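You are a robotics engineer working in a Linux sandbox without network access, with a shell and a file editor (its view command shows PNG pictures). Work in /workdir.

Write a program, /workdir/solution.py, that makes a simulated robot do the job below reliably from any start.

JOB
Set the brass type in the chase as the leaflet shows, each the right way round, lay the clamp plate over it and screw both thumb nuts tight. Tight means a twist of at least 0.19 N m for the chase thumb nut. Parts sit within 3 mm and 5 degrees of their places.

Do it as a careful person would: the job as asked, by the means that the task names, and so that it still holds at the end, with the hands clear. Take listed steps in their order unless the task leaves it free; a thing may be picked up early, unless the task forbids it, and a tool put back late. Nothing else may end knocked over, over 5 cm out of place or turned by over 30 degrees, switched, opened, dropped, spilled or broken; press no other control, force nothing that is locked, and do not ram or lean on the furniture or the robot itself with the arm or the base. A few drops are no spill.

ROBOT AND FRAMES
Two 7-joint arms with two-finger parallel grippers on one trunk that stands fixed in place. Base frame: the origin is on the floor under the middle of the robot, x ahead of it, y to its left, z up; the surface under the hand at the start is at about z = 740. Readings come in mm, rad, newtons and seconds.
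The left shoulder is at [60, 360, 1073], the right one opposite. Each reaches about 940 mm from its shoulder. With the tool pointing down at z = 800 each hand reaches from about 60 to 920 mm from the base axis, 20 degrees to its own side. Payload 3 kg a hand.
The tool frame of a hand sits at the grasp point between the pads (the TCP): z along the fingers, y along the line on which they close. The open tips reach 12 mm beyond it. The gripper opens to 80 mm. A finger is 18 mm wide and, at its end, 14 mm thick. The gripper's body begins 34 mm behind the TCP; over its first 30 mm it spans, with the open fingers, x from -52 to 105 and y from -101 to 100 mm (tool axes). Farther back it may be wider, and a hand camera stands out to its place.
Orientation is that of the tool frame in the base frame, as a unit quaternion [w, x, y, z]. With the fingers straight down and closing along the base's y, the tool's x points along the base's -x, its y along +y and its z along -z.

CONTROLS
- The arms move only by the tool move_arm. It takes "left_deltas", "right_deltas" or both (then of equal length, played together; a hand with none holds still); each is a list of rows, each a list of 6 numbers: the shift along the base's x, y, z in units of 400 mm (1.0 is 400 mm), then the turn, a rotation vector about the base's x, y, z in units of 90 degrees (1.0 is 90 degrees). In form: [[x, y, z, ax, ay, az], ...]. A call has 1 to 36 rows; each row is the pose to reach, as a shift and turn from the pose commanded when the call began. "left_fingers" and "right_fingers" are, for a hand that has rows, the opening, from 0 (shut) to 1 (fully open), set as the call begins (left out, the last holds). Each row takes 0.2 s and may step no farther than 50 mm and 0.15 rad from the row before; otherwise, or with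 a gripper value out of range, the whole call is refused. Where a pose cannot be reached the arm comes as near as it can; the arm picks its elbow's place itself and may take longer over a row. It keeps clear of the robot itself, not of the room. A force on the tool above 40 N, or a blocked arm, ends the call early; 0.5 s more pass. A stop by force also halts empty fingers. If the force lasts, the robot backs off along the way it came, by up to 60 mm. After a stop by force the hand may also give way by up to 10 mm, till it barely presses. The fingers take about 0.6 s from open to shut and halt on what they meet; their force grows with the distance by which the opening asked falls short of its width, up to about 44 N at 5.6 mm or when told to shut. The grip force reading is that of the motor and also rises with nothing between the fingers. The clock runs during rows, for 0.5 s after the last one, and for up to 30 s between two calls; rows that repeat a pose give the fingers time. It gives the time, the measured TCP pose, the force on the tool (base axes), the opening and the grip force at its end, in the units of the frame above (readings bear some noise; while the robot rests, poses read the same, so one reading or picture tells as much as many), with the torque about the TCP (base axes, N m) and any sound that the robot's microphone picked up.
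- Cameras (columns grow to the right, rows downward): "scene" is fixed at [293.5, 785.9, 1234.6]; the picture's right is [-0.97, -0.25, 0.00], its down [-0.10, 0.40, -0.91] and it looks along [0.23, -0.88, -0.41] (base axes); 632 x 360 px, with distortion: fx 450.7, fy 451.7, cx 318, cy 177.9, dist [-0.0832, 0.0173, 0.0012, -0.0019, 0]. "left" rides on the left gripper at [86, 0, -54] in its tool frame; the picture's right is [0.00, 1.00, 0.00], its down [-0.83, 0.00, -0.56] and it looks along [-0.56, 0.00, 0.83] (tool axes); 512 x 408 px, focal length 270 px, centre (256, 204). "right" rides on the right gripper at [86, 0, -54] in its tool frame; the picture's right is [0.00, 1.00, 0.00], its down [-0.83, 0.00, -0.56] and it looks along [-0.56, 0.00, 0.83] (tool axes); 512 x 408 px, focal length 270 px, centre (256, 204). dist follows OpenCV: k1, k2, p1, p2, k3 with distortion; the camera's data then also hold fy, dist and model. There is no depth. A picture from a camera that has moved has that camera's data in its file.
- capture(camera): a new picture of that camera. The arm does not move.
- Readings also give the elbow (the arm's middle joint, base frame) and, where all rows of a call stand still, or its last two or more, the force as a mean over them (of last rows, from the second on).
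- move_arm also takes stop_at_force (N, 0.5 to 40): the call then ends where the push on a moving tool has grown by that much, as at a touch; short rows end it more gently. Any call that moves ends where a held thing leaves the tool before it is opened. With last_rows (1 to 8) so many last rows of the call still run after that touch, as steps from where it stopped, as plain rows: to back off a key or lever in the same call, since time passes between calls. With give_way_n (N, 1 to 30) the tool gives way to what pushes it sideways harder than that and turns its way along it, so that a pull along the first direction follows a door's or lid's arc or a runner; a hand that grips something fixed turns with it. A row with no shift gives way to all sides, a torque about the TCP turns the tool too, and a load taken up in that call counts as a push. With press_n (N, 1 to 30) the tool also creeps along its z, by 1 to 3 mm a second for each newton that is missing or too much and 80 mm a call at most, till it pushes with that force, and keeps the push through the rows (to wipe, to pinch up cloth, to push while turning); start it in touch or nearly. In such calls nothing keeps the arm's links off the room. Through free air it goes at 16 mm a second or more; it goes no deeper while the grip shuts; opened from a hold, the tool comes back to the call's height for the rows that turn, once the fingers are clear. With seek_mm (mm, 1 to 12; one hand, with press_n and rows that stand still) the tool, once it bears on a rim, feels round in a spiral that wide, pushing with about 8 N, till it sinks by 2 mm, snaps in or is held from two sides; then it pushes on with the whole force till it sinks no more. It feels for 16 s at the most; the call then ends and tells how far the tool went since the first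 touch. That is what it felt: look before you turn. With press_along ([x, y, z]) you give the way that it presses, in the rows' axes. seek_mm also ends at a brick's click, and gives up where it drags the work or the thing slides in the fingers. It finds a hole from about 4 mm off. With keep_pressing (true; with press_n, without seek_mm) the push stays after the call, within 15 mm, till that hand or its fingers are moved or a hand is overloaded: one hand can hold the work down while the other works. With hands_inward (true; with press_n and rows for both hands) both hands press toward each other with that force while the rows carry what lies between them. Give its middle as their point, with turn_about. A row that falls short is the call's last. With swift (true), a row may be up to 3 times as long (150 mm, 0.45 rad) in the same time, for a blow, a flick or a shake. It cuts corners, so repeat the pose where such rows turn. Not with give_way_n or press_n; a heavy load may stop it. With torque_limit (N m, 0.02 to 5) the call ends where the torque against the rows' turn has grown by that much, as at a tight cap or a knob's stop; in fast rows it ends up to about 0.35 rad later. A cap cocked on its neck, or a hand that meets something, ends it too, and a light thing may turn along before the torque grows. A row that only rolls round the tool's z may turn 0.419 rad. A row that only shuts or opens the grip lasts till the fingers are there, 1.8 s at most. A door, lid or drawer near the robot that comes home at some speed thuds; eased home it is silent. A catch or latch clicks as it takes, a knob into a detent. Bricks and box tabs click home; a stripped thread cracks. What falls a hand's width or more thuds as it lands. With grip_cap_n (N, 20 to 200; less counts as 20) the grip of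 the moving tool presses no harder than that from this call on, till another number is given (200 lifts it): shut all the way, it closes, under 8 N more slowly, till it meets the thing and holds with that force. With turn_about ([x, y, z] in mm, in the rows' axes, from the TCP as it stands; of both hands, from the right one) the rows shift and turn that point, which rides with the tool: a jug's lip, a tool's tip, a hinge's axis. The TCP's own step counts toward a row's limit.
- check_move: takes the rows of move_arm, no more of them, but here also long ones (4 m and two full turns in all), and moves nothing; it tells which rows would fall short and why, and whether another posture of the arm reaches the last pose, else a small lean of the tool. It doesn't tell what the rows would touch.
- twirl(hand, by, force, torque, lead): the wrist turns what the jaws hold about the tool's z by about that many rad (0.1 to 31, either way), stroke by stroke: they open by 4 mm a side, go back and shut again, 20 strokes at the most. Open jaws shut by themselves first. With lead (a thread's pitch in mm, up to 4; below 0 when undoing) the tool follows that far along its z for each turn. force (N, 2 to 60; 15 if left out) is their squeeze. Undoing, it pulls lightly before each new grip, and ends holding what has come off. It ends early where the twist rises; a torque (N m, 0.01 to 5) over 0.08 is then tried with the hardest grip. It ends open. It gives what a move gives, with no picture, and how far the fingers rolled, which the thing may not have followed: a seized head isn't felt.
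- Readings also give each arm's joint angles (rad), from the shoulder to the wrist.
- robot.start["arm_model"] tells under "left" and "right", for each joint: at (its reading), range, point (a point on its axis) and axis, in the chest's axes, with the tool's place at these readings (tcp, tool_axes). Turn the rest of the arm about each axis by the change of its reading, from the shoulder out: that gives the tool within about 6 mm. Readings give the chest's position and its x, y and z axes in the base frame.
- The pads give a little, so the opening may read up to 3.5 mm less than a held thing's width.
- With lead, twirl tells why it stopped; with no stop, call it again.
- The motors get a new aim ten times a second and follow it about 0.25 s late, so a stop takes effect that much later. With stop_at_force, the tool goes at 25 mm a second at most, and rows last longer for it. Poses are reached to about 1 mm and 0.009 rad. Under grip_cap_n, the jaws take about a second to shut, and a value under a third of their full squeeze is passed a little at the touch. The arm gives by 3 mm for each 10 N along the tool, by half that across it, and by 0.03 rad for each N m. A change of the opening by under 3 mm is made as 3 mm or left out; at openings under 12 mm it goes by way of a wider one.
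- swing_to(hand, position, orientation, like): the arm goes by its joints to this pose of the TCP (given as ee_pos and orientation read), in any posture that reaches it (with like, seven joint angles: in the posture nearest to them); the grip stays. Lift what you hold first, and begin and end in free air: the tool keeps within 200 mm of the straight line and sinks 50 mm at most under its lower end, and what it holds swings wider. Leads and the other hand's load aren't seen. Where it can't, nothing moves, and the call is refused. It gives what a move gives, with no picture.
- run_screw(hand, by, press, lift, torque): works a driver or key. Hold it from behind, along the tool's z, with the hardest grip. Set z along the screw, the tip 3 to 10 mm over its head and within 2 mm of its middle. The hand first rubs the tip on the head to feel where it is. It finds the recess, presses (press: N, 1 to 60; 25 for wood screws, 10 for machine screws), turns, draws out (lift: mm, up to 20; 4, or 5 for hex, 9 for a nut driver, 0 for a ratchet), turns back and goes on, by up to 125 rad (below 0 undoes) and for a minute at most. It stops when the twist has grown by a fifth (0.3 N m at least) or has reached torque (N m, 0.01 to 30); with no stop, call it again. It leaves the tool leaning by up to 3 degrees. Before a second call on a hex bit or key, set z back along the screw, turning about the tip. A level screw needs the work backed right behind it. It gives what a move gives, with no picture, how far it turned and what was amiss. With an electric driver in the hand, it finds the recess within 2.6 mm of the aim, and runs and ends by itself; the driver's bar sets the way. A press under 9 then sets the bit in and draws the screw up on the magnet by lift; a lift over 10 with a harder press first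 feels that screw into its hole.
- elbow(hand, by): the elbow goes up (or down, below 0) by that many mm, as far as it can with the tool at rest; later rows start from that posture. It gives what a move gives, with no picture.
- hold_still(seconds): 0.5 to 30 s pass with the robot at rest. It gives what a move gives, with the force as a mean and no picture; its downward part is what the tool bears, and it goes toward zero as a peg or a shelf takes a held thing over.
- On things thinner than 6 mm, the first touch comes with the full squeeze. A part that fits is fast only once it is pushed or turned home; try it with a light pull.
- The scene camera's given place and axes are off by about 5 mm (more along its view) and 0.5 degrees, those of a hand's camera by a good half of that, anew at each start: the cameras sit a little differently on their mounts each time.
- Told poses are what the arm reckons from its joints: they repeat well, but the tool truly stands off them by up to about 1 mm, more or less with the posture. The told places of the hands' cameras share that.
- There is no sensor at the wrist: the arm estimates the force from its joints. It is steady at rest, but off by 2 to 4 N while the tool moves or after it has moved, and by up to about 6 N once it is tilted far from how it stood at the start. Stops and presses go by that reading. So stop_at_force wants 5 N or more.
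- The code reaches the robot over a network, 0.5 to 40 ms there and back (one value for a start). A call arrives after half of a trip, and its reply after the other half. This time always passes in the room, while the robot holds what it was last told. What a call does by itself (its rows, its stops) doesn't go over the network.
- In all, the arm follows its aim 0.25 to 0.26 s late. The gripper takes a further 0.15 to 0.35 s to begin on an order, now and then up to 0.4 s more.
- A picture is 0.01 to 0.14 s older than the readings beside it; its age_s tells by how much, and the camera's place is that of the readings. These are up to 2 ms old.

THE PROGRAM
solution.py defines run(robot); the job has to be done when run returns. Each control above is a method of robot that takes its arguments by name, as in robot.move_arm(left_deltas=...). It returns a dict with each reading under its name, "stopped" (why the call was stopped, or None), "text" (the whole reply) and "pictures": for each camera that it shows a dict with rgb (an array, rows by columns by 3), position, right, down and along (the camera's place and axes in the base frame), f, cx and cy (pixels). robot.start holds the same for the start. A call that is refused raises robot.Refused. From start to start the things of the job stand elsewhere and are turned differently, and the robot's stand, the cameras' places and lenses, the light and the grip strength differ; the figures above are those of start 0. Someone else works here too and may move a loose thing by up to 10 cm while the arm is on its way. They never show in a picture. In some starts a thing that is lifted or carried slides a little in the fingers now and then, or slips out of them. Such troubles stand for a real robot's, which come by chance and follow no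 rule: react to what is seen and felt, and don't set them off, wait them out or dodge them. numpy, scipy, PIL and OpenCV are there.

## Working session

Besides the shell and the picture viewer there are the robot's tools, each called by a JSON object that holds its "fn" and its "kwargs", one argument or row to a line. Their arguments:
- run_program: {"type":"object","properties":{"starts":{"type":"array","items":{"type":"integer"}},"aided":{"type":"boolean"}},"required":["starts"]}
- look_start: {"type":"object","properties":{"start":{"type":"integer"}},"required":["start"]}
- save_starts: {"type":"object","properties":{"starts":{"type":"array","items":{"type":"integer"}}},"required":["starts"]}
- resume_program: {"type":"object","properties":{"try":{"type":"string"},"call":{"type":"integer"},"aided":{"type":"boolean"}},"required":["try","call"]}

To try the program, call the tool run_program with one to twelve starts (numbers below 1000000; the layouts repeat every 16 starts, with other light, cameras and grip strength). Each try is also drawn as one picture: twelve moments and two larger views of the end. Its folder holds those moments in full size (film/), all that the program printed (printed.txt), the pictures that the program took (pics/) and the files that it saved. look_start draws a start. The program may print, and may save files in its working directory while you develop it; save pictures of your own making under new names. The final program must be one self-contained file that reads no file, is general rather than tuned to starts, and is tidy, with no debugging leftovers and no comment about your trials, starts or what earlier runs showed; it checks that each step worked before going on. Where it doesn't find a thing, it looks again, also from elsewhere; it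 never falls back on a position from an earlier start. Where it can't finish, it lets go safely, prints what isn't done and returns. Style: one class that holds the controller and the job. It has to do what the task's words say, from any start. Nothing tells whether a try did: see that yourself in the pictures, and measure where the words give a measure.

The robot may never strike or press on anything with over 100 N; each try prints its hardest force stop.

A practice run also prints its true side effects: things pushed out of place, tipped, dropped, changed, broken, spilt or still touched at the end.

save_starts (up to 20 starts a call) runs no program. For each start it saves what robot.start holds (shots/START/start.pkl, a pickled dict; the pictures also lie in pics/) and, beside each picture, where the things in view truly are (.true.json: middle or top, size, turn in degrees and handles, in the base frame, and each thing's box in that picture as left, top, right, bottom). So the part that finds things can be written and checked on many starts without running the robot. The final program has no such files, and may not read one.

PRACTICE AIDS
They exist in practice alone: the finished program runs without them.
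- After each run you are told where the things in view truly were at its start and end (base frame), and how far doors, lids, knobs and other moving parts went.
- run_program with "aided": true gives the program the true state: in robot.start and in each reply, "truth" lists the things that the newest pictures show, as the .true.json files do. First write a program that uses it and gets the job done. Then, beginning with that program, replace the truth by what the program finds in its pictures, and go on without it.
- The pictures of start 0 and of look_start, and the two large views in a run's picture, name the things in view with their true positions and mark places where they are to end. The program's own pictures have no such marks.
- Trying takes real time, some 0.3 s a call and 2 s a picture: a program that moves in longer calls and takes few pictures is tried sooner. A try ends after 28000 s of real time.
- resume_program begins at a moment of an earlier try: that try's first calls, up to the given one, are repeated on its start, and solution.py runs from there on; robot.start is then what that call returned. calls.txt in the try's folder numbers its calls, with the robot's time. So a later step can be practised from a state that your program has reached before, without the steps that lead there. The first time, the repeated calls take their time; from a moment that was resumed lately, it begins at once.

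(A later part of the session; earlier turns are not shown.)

```bash
cd /workdir; cat src/d_debug.py; cat build.sh; sed -n '120,$p' runs/014_start1/log.txt | cut -c1-230 | head -230
```

```text
# ---- DEBUG SHIM
import functools, pickle, time
_LOG = open("log.txt", "w")
def six(T): return np.round(np.r_[T[:3, 3], np.degrees(turn_of(T))], 2).tolist()
def _fmt(a):
    if isinstance(a, np.ndarray) and a.shape == (4, 4): return str(six(a))
    if isinstance(a, np.ndarray): return str(np.round(a, 2).tolist()) if a.size < 10 else 'arr'
    if isinstance(a, SimpleNamespace): return f"view{a.n}" if hasattr(a, 'n') else '{' + ' '.join(f"{k}={_fmt(v)}" for k, v in vars(a).items() if k not in ('rgb','free','past_fingers')) + '}'
    if isinstance(a, (list, tuple)): return '(' + ' '.join(_fmt(b) for b in a[:4]) + ')'
    if isinstance(a, float): return f"{a:.2f}"
    return str(a)
def log(*a): print(*[_fmt(x) for x in a], file=_LOG, flush=True)
_fit = fit
_quiet = [0]
def fit(view, kind, T, sigma, reaches=(2, 1.5)):
    r = _fit(view, kind, T, sigma, reaches)
    if not _quiet[0]: log('      fit', view, kind, r[1], 'd', inv(T) @ r[0], 'at', r[0])
    return r
def _wrap(name, quiet=False, before=True):
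    f = getattr(Typesetter, name)
    @functools.wraps(f)
    def g(self, *a, **k):
        if before: log(f"[{self.state['time_s']:.0f} c{self.robot.n} {self.hand}]", name, *a, *k.items())
        _quiet[0] += quiet
        try: r = f(self, *a, **k)
        except Exception as e:
            log('   !!', name, repr(e)); raise
        finally: _quiet[0] -= quiet
        if name in ('measure_hold',): log('      in_hand', inv(self.in_hand @ np.eye(4))[:3, 3], self.in_hand, 'w', self.reading('gripper_width'))
        if name in ('bring',): log('      ->', r, self.held_pose(), self.reading('contact_force'))
        if name in ('inspect',): log('      ->', r, self.placed.get(a[0]))
        if name in ('holds_fast', 'stopover') or (name == 'can_follow' and not r): log('      ->', name, r)
        if name == 'calibrate_hand': log('      ->', len(r), self.fix[self.hand], self.chase)
        if name == 'survey':
            for n, T in self.things.items(): log('      ', n, T, self.scores.get(n))
        return r
    setattr(Typesetter, name, g)
for _n in ('survey', 'scan', 'seek_chase', 'seek_leaflet'): _wrap(_n, True, _n == 'survey')
for _n in 'calibrate_hand set_type lay_plate fit_nut pick put_down let_go bring inspect holds_fast stopover look_at screw_down release forget park'.split(): _wrap(_n)
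for _n in ('measure_hold', 'can_follow'): _wrap(_n, False, False)
_look = Typesetter.look
def _look2(self):
    v = _look(self); v.n = self.robot.shots; return v
Typesetter.look = _look2
class Spy:
    def __init__(s, r): s.r = r; s.start = r.start; s.Refused = r.Refused; s.n = 0; s.shots = 0; s.job = None
    def __getattr__(s, name):
        def f(**k):
            s.n += 1
            try: r = getattr(s.r, name)(**k)
            except s.Refused as e:
                log('   REFUSED', name, str(e)[:300]); raise
            t = r.get('text', '')
            if name == 'capture':
                s.shots += 1; j = s.job; h = k['camera']
                p = dict(r['pictures'][h]); p['rgb'] = cv2.imencode('.png', p['rgb'])[1]
                pickle.dump(dict(p, hand=h, truth=r.get('truth'), fix=j.fix[h], chase=j.chases.get(h), held=j.held, in_hand=j.in_hand, things=j.things, placed=j.placed, tool=j.tool,
                                 reply={a: b for a, b in j.state.items() if a not in ('pictures', 'truth', 'arm_model')}), open(f'v{s.shots:03d}.pkl', 'wb'))
            elif name == 'check_move':
                if 'every row' not in t: log('   check:', t[:400])
            else:
                extra = t.split('chest axes')[-1].split('\n', 1)[1:]
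                if r.get('stopped') and 'stop_at_force' not in k or extra or 'reach' in t or 'sound' in t: log(f'   c{s.n}', name, str(r.get('stopped'))[:200], extra, [l[:200] for l in t.split('\n') if 'reach' in l or 'sound' in l])
                h = s.job.hand
                if 'torque_limit' in k or (s.job.placed and not s.job.held and r[h + '_grip_force'] > 20 and name == 'move_arm' and h + '_fingers' not in k):
                    log(f'   c{s.n} turn', r[h + '_ee_pos'], r[h + '_contact_force'], r[h + '_wrist_torque'][2], r[h + '_gripper_width'], r[h + '_grip_force'])
            return r
        return f
def run(robot):
    spy = Spy(robot); spy.job = Typesetter(spy); t = time.time()
    spy.job.run(); log('done', time.time() - t)
#!/bin/bash
cd /workdir
cat src/a_head.py src/b_vision.py src/c_job.py > solution.py
[ "$1" = final ] || cat src/d_debug.py >> solution.py
python3 -m py_compile solution.py && wc -l solution.py
      -> True [-2.79, -0.43, 10.44, -0.23, 0.14, -0.07] (-0.20 -0.40 1.50)
[210 c138 left] bring [0.7, 0.0, 10.0, 0.0, 0.0, 0.0] 10.74 (step 1.00)
      -> False [0.31, 0.49, 10.54, 0.1, 0.14, -0.07] (0.10 0.20 0.90)
[212 c139 left] release
[215 c142 left] inspect E view39 [0.7, 0.0, 10.0, 0.0, 0.0, 0.0]
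      fit view39 chase 0.93 d [0.38, 0.22, 0.11, 0.0, 0.0, -0.0] at [590.02, 99.55, 739.33, 0.0, -0.0, -90.02]
      fit view39 E 0.95575494 d [-0.44, 0.04, 0.98, -0.55, -0.34, -0.0] at [590.06, 100.04, 750.31, -0.7, 0.17, -90.02]
      -> True [-0.49, 0.04, 10.98, -0.55, -0.34, -0.0]
[215 c142 left] set_type A
[215 c143 left] pick A {cost=2.00 plain=True width=22 opening=35 tool=[-2.0, 0.0, 20.5, 0.0, 180.0, 0.0] spin=[0.0, 0.0, 0.0, 0.0, 0.0, 0.0]}
      fit view40 A 0.9540791 d [0.22, 0.08, 0.17, -0.0, 0.0, -0.12] at [616.17, 259.13, 739.75, 0.0, 0.0, 53.2]
      fit view41 A 0.9465127 d [-0.01, -0.1, -0.19, -0.0, -0.0, 0.03] at [616.24, 259.06, 739.55, 0.0, -0.0, 53.22]
      fit view42 A 0.937407 d [0.23, 0.04, 0.24, 0.29, -0.23, -0.01] at [616.76, 259.76, 753.76, 0.26, -0.08, 53.22]
      in_hand [-2.67, 0.04, 20.22] [-2.82, 0.04, 20.2, 0.38, 179.56, -0.3] w 21.60
      fit view43 A 0.9292141 d [0.64, 0.0, -0.33, 0.16, -0.31, -0.07] at [590.33, 120.85, 783.6, 0.08, -0.48, -90.15]
      in_hand [-3.2, 0.09, 20.56] [-3.47, 0.04, 20.52, 0.27, 179.25, -0.56] w 21.60
      fit view43 chase 0.94 d [-0.34, -0.11, -0.23, 0.0, -0.0, -0.02] at [589.91, 99.89, 739.1, 0.0, -0.0, -90.04]
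[234 c155 left] bring [-21.59, 0.0, 10.0, 0.0, 0.0, 0.0] 24.50 (step 5.00)
      -> False [-21.56, -0.43, 24.01, -0.29, -0.26, -0.11] (-0.50 -0.20 0.30)
      fit view44 A 0.93810946 d [-0.4, 0.04, 0.23, 0.06, 0.08, 0.18] at [589.41, 121.28, 763.49, -0.32, 0.04, -89.97]
      in_hand [-2.83, 0.09, 20.33] [-3.06, 0.08, 20.3, 0.55, 179.33, -0.66] w 21.60
      fit view44 chase 0.97 d [0.32, -0.08, 0.18, 0.0, -0.0, -0.01] at [589.82, 99.57, 739.28, 0.0, -0.0, -90.04]
[235 c157 left] bring [-21.59, 0.0, 10.0, 0.0, 0.0, 0.0] 20.50
      -> False [-22.05, -0.28, 21.09, 0.18, 0.22, 0.07] (-0.60 -0.70 0.40)
[236 c158 left] bring [-21.59, 0.0, 10.0, 0.0, 0.0, 0.0] 18.00
      -> False [-21.35, -0.08, 17.79, 0.18, 0.22, 0.07] (-1.00 -0.60 0.50)
[238 c159 left] bring [-21.59, 0.0, 10.0, 0.0, 0.0, 0.0] 8.00 (step 2.00)
      -> False [-21.05, 0.07, 10.32, -0.23, -0.34, 0.07] (-1.20 0.60 5.40)
[240 c160 left] bring [-18.4, 0.0, 10.0, 0.0, 0.0, 0.0] 10.62 (step 1.00)
      -> False [-19.39, 0.77, 10.2, 0.02, 0.06, 0.23] (-2.90 3.10 6.00)
[241 c161 left] release
[244 c164 left] inspect A view45 [-18.4, 0.0, 10.0, 0.0, 0.0, 0.0]
      fit view45 chase 0.95 d [-0.27, -0.05, 0.05, 0.0, -0.0, 0.02] at [589.77, 99.84, 739.32, -0.0, -0.0, -90.02]
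      fit view45 A 0.9520105 d [-0.56, 0.24, 0.71, 0.92, -0.12, 0.41] at [590.77, 120.3, 750.04, 0.63, -0.82, -89.61]
      -> True [-20.46, 0.99, 10.71, 0.92, -0.12, 0.41]
[244 c164 left] set_type tea
[244 c164 left] stopover tea {hand=left grasp={cost=2.00 plain=True width=22 opening=35 tool=[-2.0, -0.0, 20.5, -180.0, 0.0, 0.0] spin=[0.0, 0.0, 0.0, 0.0, 0.0, 0.0]} direct=False tool=[745.21, 395.93, 760.08, 94.66, 153.1, -0.0] 
      -> stopover [710.0, 330.0, 739.32, 0.0, 0.0, 0.0]
[244 c165 left] pick tea {cost=2.00 plain=True width=22 opening=35 tool=[-2.0, -0.0, 20.5, -180.0, 0.0, 0.0] spin=[0.0, 0.0, 0.0, 0.0, 0.0, 0.0]}
      fit view46 tea 0.9466547 d [-0.4, -0.13, -0.15, 0.0, 0.0, -0.38] at [743.94, 397.09, 739.43, -0.0, 0.0, 116.16]
      fit view47 tea 0.9471813 d [0.08, -0.15, -0.07, -0.0, -0.0, -0.14] at [744.04, 397.23, 739.36, 0.0, 0.0, 116.02]
      fit view48 tea 0.9050466 d [-0.48, -0.08, -0.13, 0.11, 0.55, -0.06] at [744.27, 396.61, 753.93, -0.49, 0.46, 115.96]
      in_hand [-1.54, 0.03, 21.07] [1.44, 0.08, 21.08, 179.87, -0.1, 0.43] w 21.60
[256 c175 left] put_down [710.0, 330.0, 739.32, 0.0, 0.0, 0.0]
      fit view49 tea 0.9036192 d [-0.06, 0.07, -0.06, 0.2, -0.03, -0.1] at [711.01, 330.28, 754.81, -0.04, -0.21, 0.08]
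      in_hand [-1.46, 0.04, 21.13] [1.37, 0.01, 21.13, -179.92, -0.05, -0.38] w 21.60
   c179 move_arm stopped in row 7 (left hand): the force on the tool changed by as much as was asked; the commanded pose now lies on the row's line, as far along as the tool got (stopped in row 7 (left hand): the force on the tool
[263 c179 left] release
[266 c182 left] pick tea {cost=2.00 plain=True width=22 opening=35 tool=[-2.0, 0.0, 20.5, 0.0, 180.0, 0.0] spin=[0.0, 0.0, 0.0, 0.0, 0.0, 0.0]}
      fit view50 tea 0.9471375 d [-0.82, 0.31, 0.75, 0.0, 0.0, 0.24] at [709.93, 329.56, 740.07, 0.0, 0.0, 0.24]
      fit view51 tea 0.9489383 d [0.33, 0.36, -0.54, 0.0, -0.0, -0.12] at [710.26, 329.17, 739.53, 0.0, -0.0, 0.12]
      fit view52 tea 0.9028679 d [0.36, 0.02, -0.14, 0.02, -0.5, -0.07] at [710.55, 329.98, 754.67, 0.02, -0.5, 0.05]
      in_hand [-2.31, 0.03, 20.6] [-2.41, 0.02, 20.59, 0.26, 179.72, -0.21] w 21.60
      fit view53 tea 0.8733061 d [0.03, -0.08, -0.02, -0.18, -0.08, -0.08] at [590.44, 142.47, 783.07, -0.18, 0.0, -89.83]
      in_hand [-2.32, 0.05, 20.62] [-2.44, -0.06, 20.6, 0.13, 179.64, 0.06] w 21.60
      fit view53 chase 0.98 d [0.34, 0.2, -0.01, 0.0, -0.0, 0.01] at [589.97, 99.5, 739.31, -0.0, -0.0, -90.01]
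[285 c195 left] bring [-42.73, 0.0, 10.0, 0.0, 0.0, 0.0] 24.50 (step 5.00)
      -> False [-43.2, 0.01, 24.55, -0.2, -0.03, -0.31] (-0.20 0.00 -0.90)
      fit view54 tea 0.9294882 d [0.79, 0.05, -0.4, 0.09, -0.28, -0.03] at [590.05, 141.9, 763.08, -0.33, -0.16, -90.35]
      in_hand [-3.01, 0.03, 21.03] [-3.24, -0.01, 21.0, 0.08, 179.37, -0.08] w 21.60
      fit view54 chase 0.97 d [-0.16, -0.11, -0.13, -0.0, 0.0, -0.02] at [589.87, 99.66, 739.18, -0.0, -0.0, -90.03]
[287 c197 left] bring [-42.73, 0.0, 10.0, 0.0, 0.0, 0.0] 20.50
      -> False [-42.52, -0.61, 20.47, -0.11, 0.18, 0.08] (-0.80 -0.10 -0.90)
[288 c198 left] bring [-42.73, 0.0, 10.0, 0.0, 0.0, 0.0] 18.00
      -> False [-42.72, 0.79, 18.17, -0.11, 0.18, 0.08] (-1.00 0.30 -1.10)
[289 c199 left] bring [-42.73, 0.0, 10.0, 0.0, 0.0, 0.0] 8.00 (step 2.00)
   c200 move_arm stopped in row 5 (left hand): the force on the tool changed by as much as was asked; the commanded pose now lies on the row's line, as far along as the tool got (stopped in row 5 (left hand): the force on the tool
      -> True [-42.93, -0.22, 14.59, 0.14, -0.07, 0.08] (-0.60 0.20 -0.90)
[292 c201 left] bring [-42.73, 0.0, 10.0, 0.0, 0.0, 0.0] 24.50 (step 5.00)
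      -> False [-42.63, -0.06, 24.79, 0.3, -0.07, 0.08] (-1.10 -0.30 -2.40)
      fit view55 tea 0.91919655 d [0.02, -0.03, -0.09, -0.09, 0.28, 0.12] at [589.77, 142.49, 764.08, 0.33, 0.01, -89.83]
      in_hand [-3.13, 0.03, 21.11] [-3.26, -0.03, 21.09, 0.26, 179.65, 0.06] w 21.60
      fit view55 chase 0.98 d [-0.1, -0.05, 0.13, 0.0, -0.0, -0.03] at [589.81, 99.76, 739.31, -0.0, -0.0, -90.06]
[293 c203 left] bring [-42.73, 0.0, 10.0, 0.0, 0.0, 0.0] 20.50
      -> False [-42.83, -0.3, 20.38, -0.28, 0.21, -0.26] (-1.40 -0.50 -1.20)
[295 c204 left] bring [-42.73, 0.0, 10.0, 0.0, 0.0, 0.0] 18.00
      -> False [-42.85, 0.68, 18.3, 0.2, -0.27, -0.26] (-1.20 -0.10 -1.70)
[296 c205 left] bring [-42.73, 0.0, 10.0, 0.0, 0.0, 0.0] 8.00 (step 2.00)
   c206 move_arm stopped in row 5 (left hand): the force on the tool changed by as much as was asked; the commanded pose now lies on the row's line, as far along as the tool got (stopped in row 5 (left hand): the force on the tool
      -> True [-42.98, 0.61, 14.6, -0.04, -0.19, 0.06] (-1.30 -0.60 -0.30)
[298 c207 left] bring [-42.73, 0.6, 10.0, 0.0, 0.0, 0.0] 24.50 (step 5.00)
      -> False [-43.11, 0.54, 24.59, 0.04, -0.11, 0.06] (-0.40 0.50 -1.80)
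      fit view56 tea 0.9162545 d [0.09, -0.02, -0.03, -0.07, -0.14, 0.12] at [590.64, 142.52, 763.83, -0.22, -0.18, -89.88]
      in_hand [-3.17, 0.03, 21.15] [-3.35, -0.06, 21.12, 0.45, 179.51, 0.17] w 21.60
      fit view56 chase 0.98 d [-0.09, 0.2, -0.2, 0.0, -0.0, 0.0] at [590.02, 99.85, 739.1, -0.0, -0.0, -90.06]
[300 c209 left] bring [-42.73, 0.6, 10.0, 0.0, 0.0, 0.0] 20.50
      -> False [-42.55, 0.58, 20.4, -0.02, 0.24, 0.18] (-0.50 0.30 -1.10)
[301 c210 left] bring [-42.73, 0.6, 10.0, 0.0, 0.0, 0.0] 18.00
      -> False [-42.46, 0.69, 18.01, 0.05, -0.01, -0.14] (-1.10 0.10 -0.80)
[302 c211 left] bring [-42.73, 0.6, 10.0, 0.0, 0.0, 0.0] 8.00 (step 2.00)
   c212 move_arm stopped in row 5 (left hand): the force on the tool changed by as much as was asked; the commanded pose now lies on the row's line, as far along as the tool got (stopped in row 5 (left hand): the force on the tool
      -> True [-42.36, 0.59, 14.81, 0.05, -0.01, -0.14] (-1.10 -0.40 1.60)
[305 c213 left] bring [-42.73, -0.6, 10.0, 0.0, 0.0, 0.0] 24.50 (step 5.00)
      -> False [-42.63, -0.54, 24.62, -0.03, -0.09, -0.14] (0.00 -0.40 -0.20)
      fit view57 tea 0.92411023 d [-0.19, 0.01, 0.12, 0.07, 0.06, -0.07] at [589.49, 142.78, 763.73, 0.01, -0.06, -90.27]
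      in_hand [-2.99, 0.04, 21.02] [-3.15, -0.04, 21.0, 0.34, 179.56, 0.06] w 21.60
      fit view57 chase 0.97 d [0.11, 0.0, 0.01, 0.0, 0.0, 0.04] at [590.02, 99.74, 739.11, -0.0, -0.0, -90.02]
[306 c215 left] bring [-42.73, -0.6, 10.0, 0.0, 0.0, 0.0] 20.50
      -> False [-42.97, -0.49, 20.01, 0.12, 0.05, 0.23] (0.00 -0.60 0.00)
[308 c216 left] bring [-42.73, -0.6, 10.0, 0.0, 0.0, 0.0] 18.00
      -> False [-42.77, -0.67, 18.11, -0.36, 0.05, 0.24] (0.00 -0.40 0.20)
[309 c217 left] bring [-42.73, -0.6, 10.0, 0.0, 0.0, 0.0] 8.00 (step 2.00)
   c218 move_arm stopped in row 6 (left hand): the force on the tool changed by as much as was asked; the commanded pose now lies on the row's line, as far along as the tool got (stopped in row 6 (left hand): the force on the tool
      -> True [-43.27, -0.27, 14.71, -0.04, 0.05, -0.25] (0.50 0.10 1.30)
[312 c219 left] bring [-43.43, 0.0, 10.0, 0.0, 0.0, 0.0] 24.50 (step 5.00)
      -> False [-43.67, 0.23, 25.21, -0.04, 0.05, -0.25] (-0.90 -1.00 0.20)
      fit view58 tea 0.9244775 d [0.25, -0.01, -0.12, -0.05, -0.07, -0.01] at [589.98, 143.28, 764.16, -0.08, 0.06, -90.28]
      in_hand [-3.22, 0.03, 21.15] [-3.41, -0.05, 21.12, 0.32, 179.5, 0.14] w 21.60
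      fit view58 chase 0.96 d [-0.01, -0.24, 0.17, 0.0, 0.0, 0.04] at [589.78, 99.75, 739.28, -0.0, -0.0, -89.99]
[313 c221 left] bring [-43.43, 0.0, 10.0, 0.0, 0.0, 0.0] 20.50
      -> False [-43.53, 0.25, 20.27, -0.09, -0.02, 0.19] (-0.70 -0.60 0.50)
[314 c222 left] bring [-43.43, 0.0, 10.0, 0.0, 0.0, 0.0] 18.00
      -> False [-43.23, -0.65, 17.87, -0.09, -0.02, 0.19] (-1.00 0.10 0.10)
[315 c223 left] bring [-43.43, 0.0, 10.0, 0.0, 0.0, 0.0] 8.00 (step 2.00)
   c224 move_arm stopped in row 5 (left hand): the force on the tool changed by as much as was asked; the commanded pose now lies on the row's line, as far along as the tool got (stopped in row 5 (left hand): the force on the tool
      -> True [-43.13, 0.25, 14.47, -0.09, -0.02, 0.19] (-0.30 -1.10 0.70)
[318 c225 left] bring [-42.03, 0.0, 10.0, 0.0, 0.0, 0.0] 24.50 (step 5.00)
      -> False [-42.13, -0.2, 24.07, 0.4, -0.02, -0.3] (-1.00 1.00 -0.80)
      fit view59 tea 0.92293084 d [-0.0, 0.03, -0.0, 0.05, 0.09, -0.01] at [589.58, 141.96, 763.6, 0.4, -0.3, -90.29]
      in_hand [-3.25, 0.02, 21.15] [-3.4, -0.02, 21.12, 0.3, 179.58, 0.06] w 21.60
      fit view59 chase 0.97 d [-0.17, 0.07, 0.02, 0.0, 0.0, -0.04] at [589.84, 99.92, 739.31, 0.0, -0.0, -90.03]
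[319 c227 left] bring [-42.03, 0.0, 10.0, 0.0, 0.0, 0.0] 20.50
      -> False [-42.24, 0.27, 20.49, -0.04, 0.07, 0.22] (-1.40 -0.30 -0.10)
[320 c228 left] bring [-42.03, 0.0, 10.0, 0.0, 0.0, 0.0] 18.00
      -> False [-42.14, 0.34, 18.09, -0.04, 0.07, -0.26] (-1.30 -0.40 -0.50)
[322 c229 left] bring [-42.03, 0.0, 10.0, 0.0, 0.0, 0.0] 8.00 (step 2.00)
      -> False [-41.22, -0.14, 9.61, -0.04, -0.26, 0.14] (-1.60 -1.20 3.20)
[324 c230 left] release
[327 c233 left] inspect tea view60 [-41.7, 0.0, 10.0, 0.0, 0.0, 0.0]
      fit view60 chase 0.96 d [0.05, -0.12, 0.02, 0.0, -0.0, -0.03] at [589.72, 99.87, 739.32, 0.0, -0.0, -90.06]
      fit view60 tea 0.9510466 d [-0.35, -0.13, 1.0, 0.14, -0.71, 0.14] at [589.64, 142.67, 750.33, -0.45, -0.66, -89.91]
      -> True [-42.8, -0.13, 11.0, 0.14, -0.71, 0.14]
[327 c233 left] lay_plate
[327 c234 left] pick plate {cost=0.00 plain=True width=48 opening=62.00 tool=[-0.0, 0.0, 10.0, 0.0, 180.0, 0.0] spin=[0.0, 0.0, 0.0, 0.0, 0.0, 180.0]}
      fit view61 plate 1.00 d [-2.11, 0.19, -0.04, -0.0, -0.0, 0.07] at [710.09, 139.96, 757.6, -0.0, -0.0, -89.96]
      fit view62 plate 0.97 d [-3.12, -0.06, -0.04, -0.0, -0.0, -0.01] at [710.03, 140.08, 757.55, -0.0, -0.0, -89.98]
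      fit view63 plate 0.95 d [0.06, -0.03, -0.05, -0.1, -0.07, 0.02] at [709.9, 140.3, 772.43, -0.13, 0.02, -89.96]
      in_hand [-0.23, 0.01, 9.55] [-0.27, -0.03, 9.54, -0.57, 179.77, 0.15] w 47.60
      fit view64 plate 0.96 d [0.1, -0.02, 0.02, -0.14, 0.01, 0.02] at [590.01, 99.28, 783.98, -0.24, 0.14, -89.94]
      in_hand [-0.33, 0.0, 9.53] [-0.37, -0.04, 9.53, -0.53, 179.77, 0.38] w 47.60
      fit view64 chase 0.96 d [0.01, -0.02, -0.0, 0.0, -0.0, -0.23] at [589.71, 99.86, 739.32, -0.0, -0.0, -90.29]
[344 c247 left] bring [0.2, 0.3, 15.8, 0.0, 0.0, 0.0] 42.10 (step 5.00)
      -> False [0.59, 0.5, 41.46, 0.33, -0.14, -0.22] (-0.60 -0.50 -2.60)
      fit view65 plate 0.96 d [0.0, -0.02, -0.0, -0.11, 0.08, 0.07] at [590.1, 99.56, 781.09, 0.12, -0.21, -90.43]
      in_hand [-0.35, 0.0, 9.53] [-0.37, -0.06, 9.53, -0.42, 179.86, 0.55] w 47.60
      fit view65 chase 1.00 d [0.17, 0.11, -0.04, 0.0, -0.0, 0.12] at [589.82, 99.69, 739.29, -0.0, -0.0, -90.17]
[346 c249 left] bring [0.2, 0.3, 15.8, 0.0, 0.0, 0.0] 38.10
      -> False [0.24, 0.37, 37.81, 0.21, -0.06, -0.26] (-0.40 -0.20 -2.20)
[347 c250 left] bring [0.2, 0.3, 15.8, 0.0, 0.0, 0.0] 35.60
      -> False [0.14, 0.28, 36.2, -0.36, 0.5, 0.23] (-0.50 0.60 -2.40)
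[348 c251 left] bring [0.2, 0.3, 15.8, 0.0, 0.0, 0.0] 13.80 (step 2.00)
   c252 move_arm stopped in row 13 (left hand): the force on the tool changed by as much as was asked; the commanded pose now lies on the row's line, as far along as the tool got (stopped in row 13 (left hand): the force on the to
      -> True [0.22, 0.53, 17.71, -0.03, 0.02, -0.02] (-0.80 0.70 -2.60)
[351 c252 left] release
[354 c255 left] inspect plate view66 [0.2, 0.3, 15.8, 0.0, 0.0, 0.0]
      fit view66 chase 0.90 d [0.57, -0.07, 0.04, -0.0, -0.0, 0.14] at [589.75, 99.13, 739.33, -0.0, -0.0, -90.03]
      fit view66 plate 0.93 d [-0.33, 0.25, 0.73, 0.18, 0.03, -0.21] at [590.3, 99.26, 755.85, 0.17, -0.12, -90.24]
      -> True [-0.13, 0.55, 16.53, 0.18, 0.03, -0.21]
[354 c255 left] fit_nut 78.00
[354 c255 left] park
   c257 elbow None () (left hand out of reach, approached as far as the arm can: row 1)
[360 c258 right] pick nut 1 {cost=1.00 plain=True width=26 opening=40 tool=[0.0, -0.0, 14.5, -180.0, 0.0, 0.0] spin=[0.0, 0.0, 0.0, -0.0, -0.0, -120.0]}
      fit view67 nut 0.74 d [0.69, 0.07, 0.79, 0.0, -0.0, 0.0] at [615.76, -117.54, 740.37, 0.0, -0.0, -120.0]
      fit view68 nut 0.71 d [0.92, -0.02, 0.71, -0.0, 0.0, -0.0] at [615.28, -118.32, 741.08, 0.0, -0.0, -120.0]
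      fit view69 nut 0.44 d [-6.73, -0.3, -4.17, 0.02, 3.75, -0.0] at [618.59, -113.01, 751.7, 3.93, 2.25, -119.95]
      fit view69 nut 0.41 d [-6.17, -0.28, -4.29, 0.03, 3.53, -0.0] at [618.7, -112.86, 751.59, 3.71, 2.11, -119.96]
      fit view69 nut 0.41 d [-4.31, -0.28, -5.09, 0.02, -4.29, 0.0] at [618.74, -112.79, 751.56, 3.9, 2.22, -119.94]
      fit view69 nut 0.65 d [-3.57, -0.09, -1.09, 0.13, 2.45, -0.0] at [617.21, -115.83, 754.13, -5.73, -3.5, -119.89]
      fit view69 nut 0.44 d [-2.86, -0.08, -6.08, 0.06, -8.31, 0.0] at [619.62, -111.66, 751.36, 8.09, 4.58, -119.78]
      fit view69 nut 0.64 d [-4.7, -0.19, -1.02, -0.02, 6.86, 0.0] at [617.25, -115.55, 753.14, -9.58, -5.5, -119.72]
      fit view69 nut 0.44 d [-0.7, -0.34, -6.83, 0.02, -16.29, 0.0] at [619.84, -110.76, 751.15, 10.18, 5.84, -119.64]
      fit view69 nut 0.25 d [-0.9, 0.3, -0.47, 0.09, 5.31, -0.0] at [607.48, -133.45, 761.81, -21.57, -12.58, -118.48]
      in_hand [5.08, 0.11, 15.8] [-3.5, 0.09, 16.22, -179.71, -0.0, 8.87] w 24.70
      fit view70 nut 0.86 d [4.28, -0.0, 1.78, -0.07, 4.95, 0.0] at [593.16, 17.84, 786.66, 2.18, 4.82, -54.01]
      in_hand [-0.42, 0.1, 14.04] [0.59, 0.09, 14.03, -179.99, 0.01, 1.1] w 24.70
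      fit view70 chase 0.76 d [-0.11, -0.43, 0.27, 0.0, 0.0, 0.13] at [589.24, 99.14, 741.26, 0.0, -0.0, -89.78]
[375 c270 right] bring [78.0, 0.0, 28.0, 0.0, 0.0, 36.0] 38.00 (step 5.00)
      -> False [77.36, -0.44, 38.59, 0.23, -0.01, 36.04] (-0.40 -1.60 -2.00)
      fit view71 nut 0.83 d [1.05, -0.08, 0.66, -0.0, -1.98, -0.0] at [589.84, 21.02, 780.32, -0.77, -2.01, -53.74]
      in_hand [-1.01, 0.17, 13.43] [1.63, 0.17, 13.36, -179.94, 0.0, 4.21] w 24.70
      fit view71 chase 0.72 d [0.0, 0.1, -0.19, 0.0, 0.0, 0.03] at [589.34, 99.14, 741.07, 0.0, -0.0, -89.76]
[376 c272 right] bring [78.0, 0.0, 28.0, 0.0, 0.0, 36.0] 34.00
      -> False [78.19, 0.03, 33.91, -0.13, -0.11, 36.12] (-0.40 -1.00 -0.50)
[378 c273 right] bring [78.0, 0.0, 28.0, 0.0, 0.0, 36.0] 31.50
      -> False [77.99, -0.07, 31.41, -0.13, -0.11, 36.12] (-0.20 -0.60 -0.70)
[379 c274 right] bring [78.0, 0.0, 28.0, 0.0, 0.0, 36.0] 26.00 (step 2.00)
   c275 move_arm stopped in row 4 (right hand): the force on the tool changed by as much as was asked; the commanded pose now lies on the row's line, as far along as the tool got (stopped in row 4 (right hand): the force on the to
      -> True [77.47, 0.23, 30.2, 0.03, 0.38, 36.01] (0.70 0.10 0.20)
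[383 c276 right] holds_fast
      -> holds_fast True
[386 c278 right] screw_down [78.0, 0.0, 28.0, 0.0, 0.0, 0.0]
   c282 turn (590.40 22.50 784.90) (-1.90 0.40 -0.90) 0.04 24.70 41.00
   c286 turn (589.10 21.50 784.90) (-0.20 1.20 0.20) -0.10 24.20 41.00
   c290 turn (589.10 21.60 784.30) (-1.30 1.10 -0.30) 0.03 25.00 41.10
   c294 turn (589.50 21.50 783.40) (-3.50 0.00 -0.90) 0.05 24.40 40.80
   c298 turn (589.10 21.90 783.40) (-1.30 0.10 -1.20) 0.03 25.00 40.80
   c302 turn (589.10 21.20 783.30) (-1.10 1.00 -0.70) -0.01 24.70 41.30
   c306 turn (589.10 21.30 783.20) (-5.20 -0.20 0.20) 0.05 24.40 41.10
   c310 turn (590.10 22.50 783.20) (3.30 -1.00 0.30) 0.06 25.00 41.20
   c314 turn (588.70 20.70 782.50) (-3.10 -1.40 0.50) 0.04 24.40 41.40
   c318 turn (589.40 21.80 782.30) (-1.20 0.90 1.80) 0.02 25.00 41.00
   c322 turn (589.30 21.70 782.40) (0.80 -0.60 -0.60) -0.11 24.70 41.10
   c326 turn (589.40 21.30 782.20) (-3.30 -0.90 -0.10) 0.08 24.40 41.20
   c330 turn (589.50 21.80 781.80) (-1.20 -0.40 -0.80) -0.05 25.00 40.80
   c334 turn (589.30 22.00 781.70) (0.90 -0.30 -1.00) -0.06 24.40 40.80
   c338 turn (588.90 21.50 781.50) (-2.90 -1.80 0.80) -0.04 25.00 41.70
   c342 move_arm stopped in row 9 (right hand): the torque grew by the amount asked; the commanded pose is now the measured one (stopped in row 9 (right hand): the torque grew by the amount asked; the commanded pose is now the mea
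   c342 turn (589.60 21.70 781.90) (-1.00 -0.80 -1.30) 0.16 24.40 40.40
   c343 turn (589.30 21.70 782.00) (-0.40 -0.50 -0.80) 0.07 24.40 42.00
   c344 turn (589.30 21.70 782.00) (-1.30 -0.10 -2.10) 0.11 24.40 40.60
   c345 turn (589.30 21.70 782.00) (-1.00 0.10 -1.70) 0.06 24.40 41.10
   c346 turn (589.30 21.70 782.00) (-2.00 -0.90 -0.40) 0.07 24.40 41.00
   c347 turn (589.30 21.70 782.00) (-1.30 -0.80 -1.20) 0.04 24.40 40.80
   c348 turn (589.30 21.70 782.00) (-0.80 -1.00 -1.30) 0.02 24.40 40.90
   c349 turn (589.30 21.70 782.00) (-1.00 -0.30 -1.20) 0.06 24.40 41.00
   c353 move_arm stopped in row 8 (right hand): the torque grew by the amount asked; the commanded pose is now the measured one (stopped in row 8 (right hand): the torque grew by the amount asked; the commanded pose is now the mea
   c353 turn (589.60 21.70 781.40) (-0.60 -1.30 -0.20) 0.13 24.70 40.70
   c354 turn (589.60 21.70 781.30) (0.70 -1.90 0.10) 0.14 24.70 41.10
   c355 turn (589.50 21.70 781.30) (-0.10 -0.20 -0.60) 0.10 24.70 41.50
   c356 turn (589.50 21.70 781.30) (0.00 -1.80 -0.60) 0.06 24.70 40.70
   c357 turn (589.50 21.70 781.30) (0.60 -2.00 -0.20) 0.05 24.70 40.90
   c358 turn (589.50 21.70 781.30) (-0.50 -1.70 0.70) 0.02 24.70 40.90
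   c359 turn (589.50 21.70 781.30) (0.80 -1.50 -0.40) 0.03 24.70 41.20
   c360 turn (589.50 21.70 781.30) (0.70 -1.10 -0.80) 0.06 24.70 41.20
   c361 turn (589.50 21.70 781.30) (-1.00 -1.00 -1.00) 0.11 24.70 41.00
   c365 turn (589.40 21.40 781.20) (-1.40 -1.00 -0.40) 0.02 25.00 41.20
   c369 turn (589.30 21.30 780.30) (-1.60 -2.80 0.00) -0.06 24.40 40.70
   c373 turn (589.60 21.50 780.50) (1.20 -0.70 -1.70) -0.04 24.70 40.80
   c377 turn (590.10 22.50 781.00) (0.40 -0.30 1.30) 0.01 24.70 41.40
   c381 move_arm stopped in row 7 (right hand): the torque grew by the amount asked; the commanded pose is now the measured one (stopped in row 7 (right hand): the torque grew by the amount asked; the commanded pose is now the mea
```

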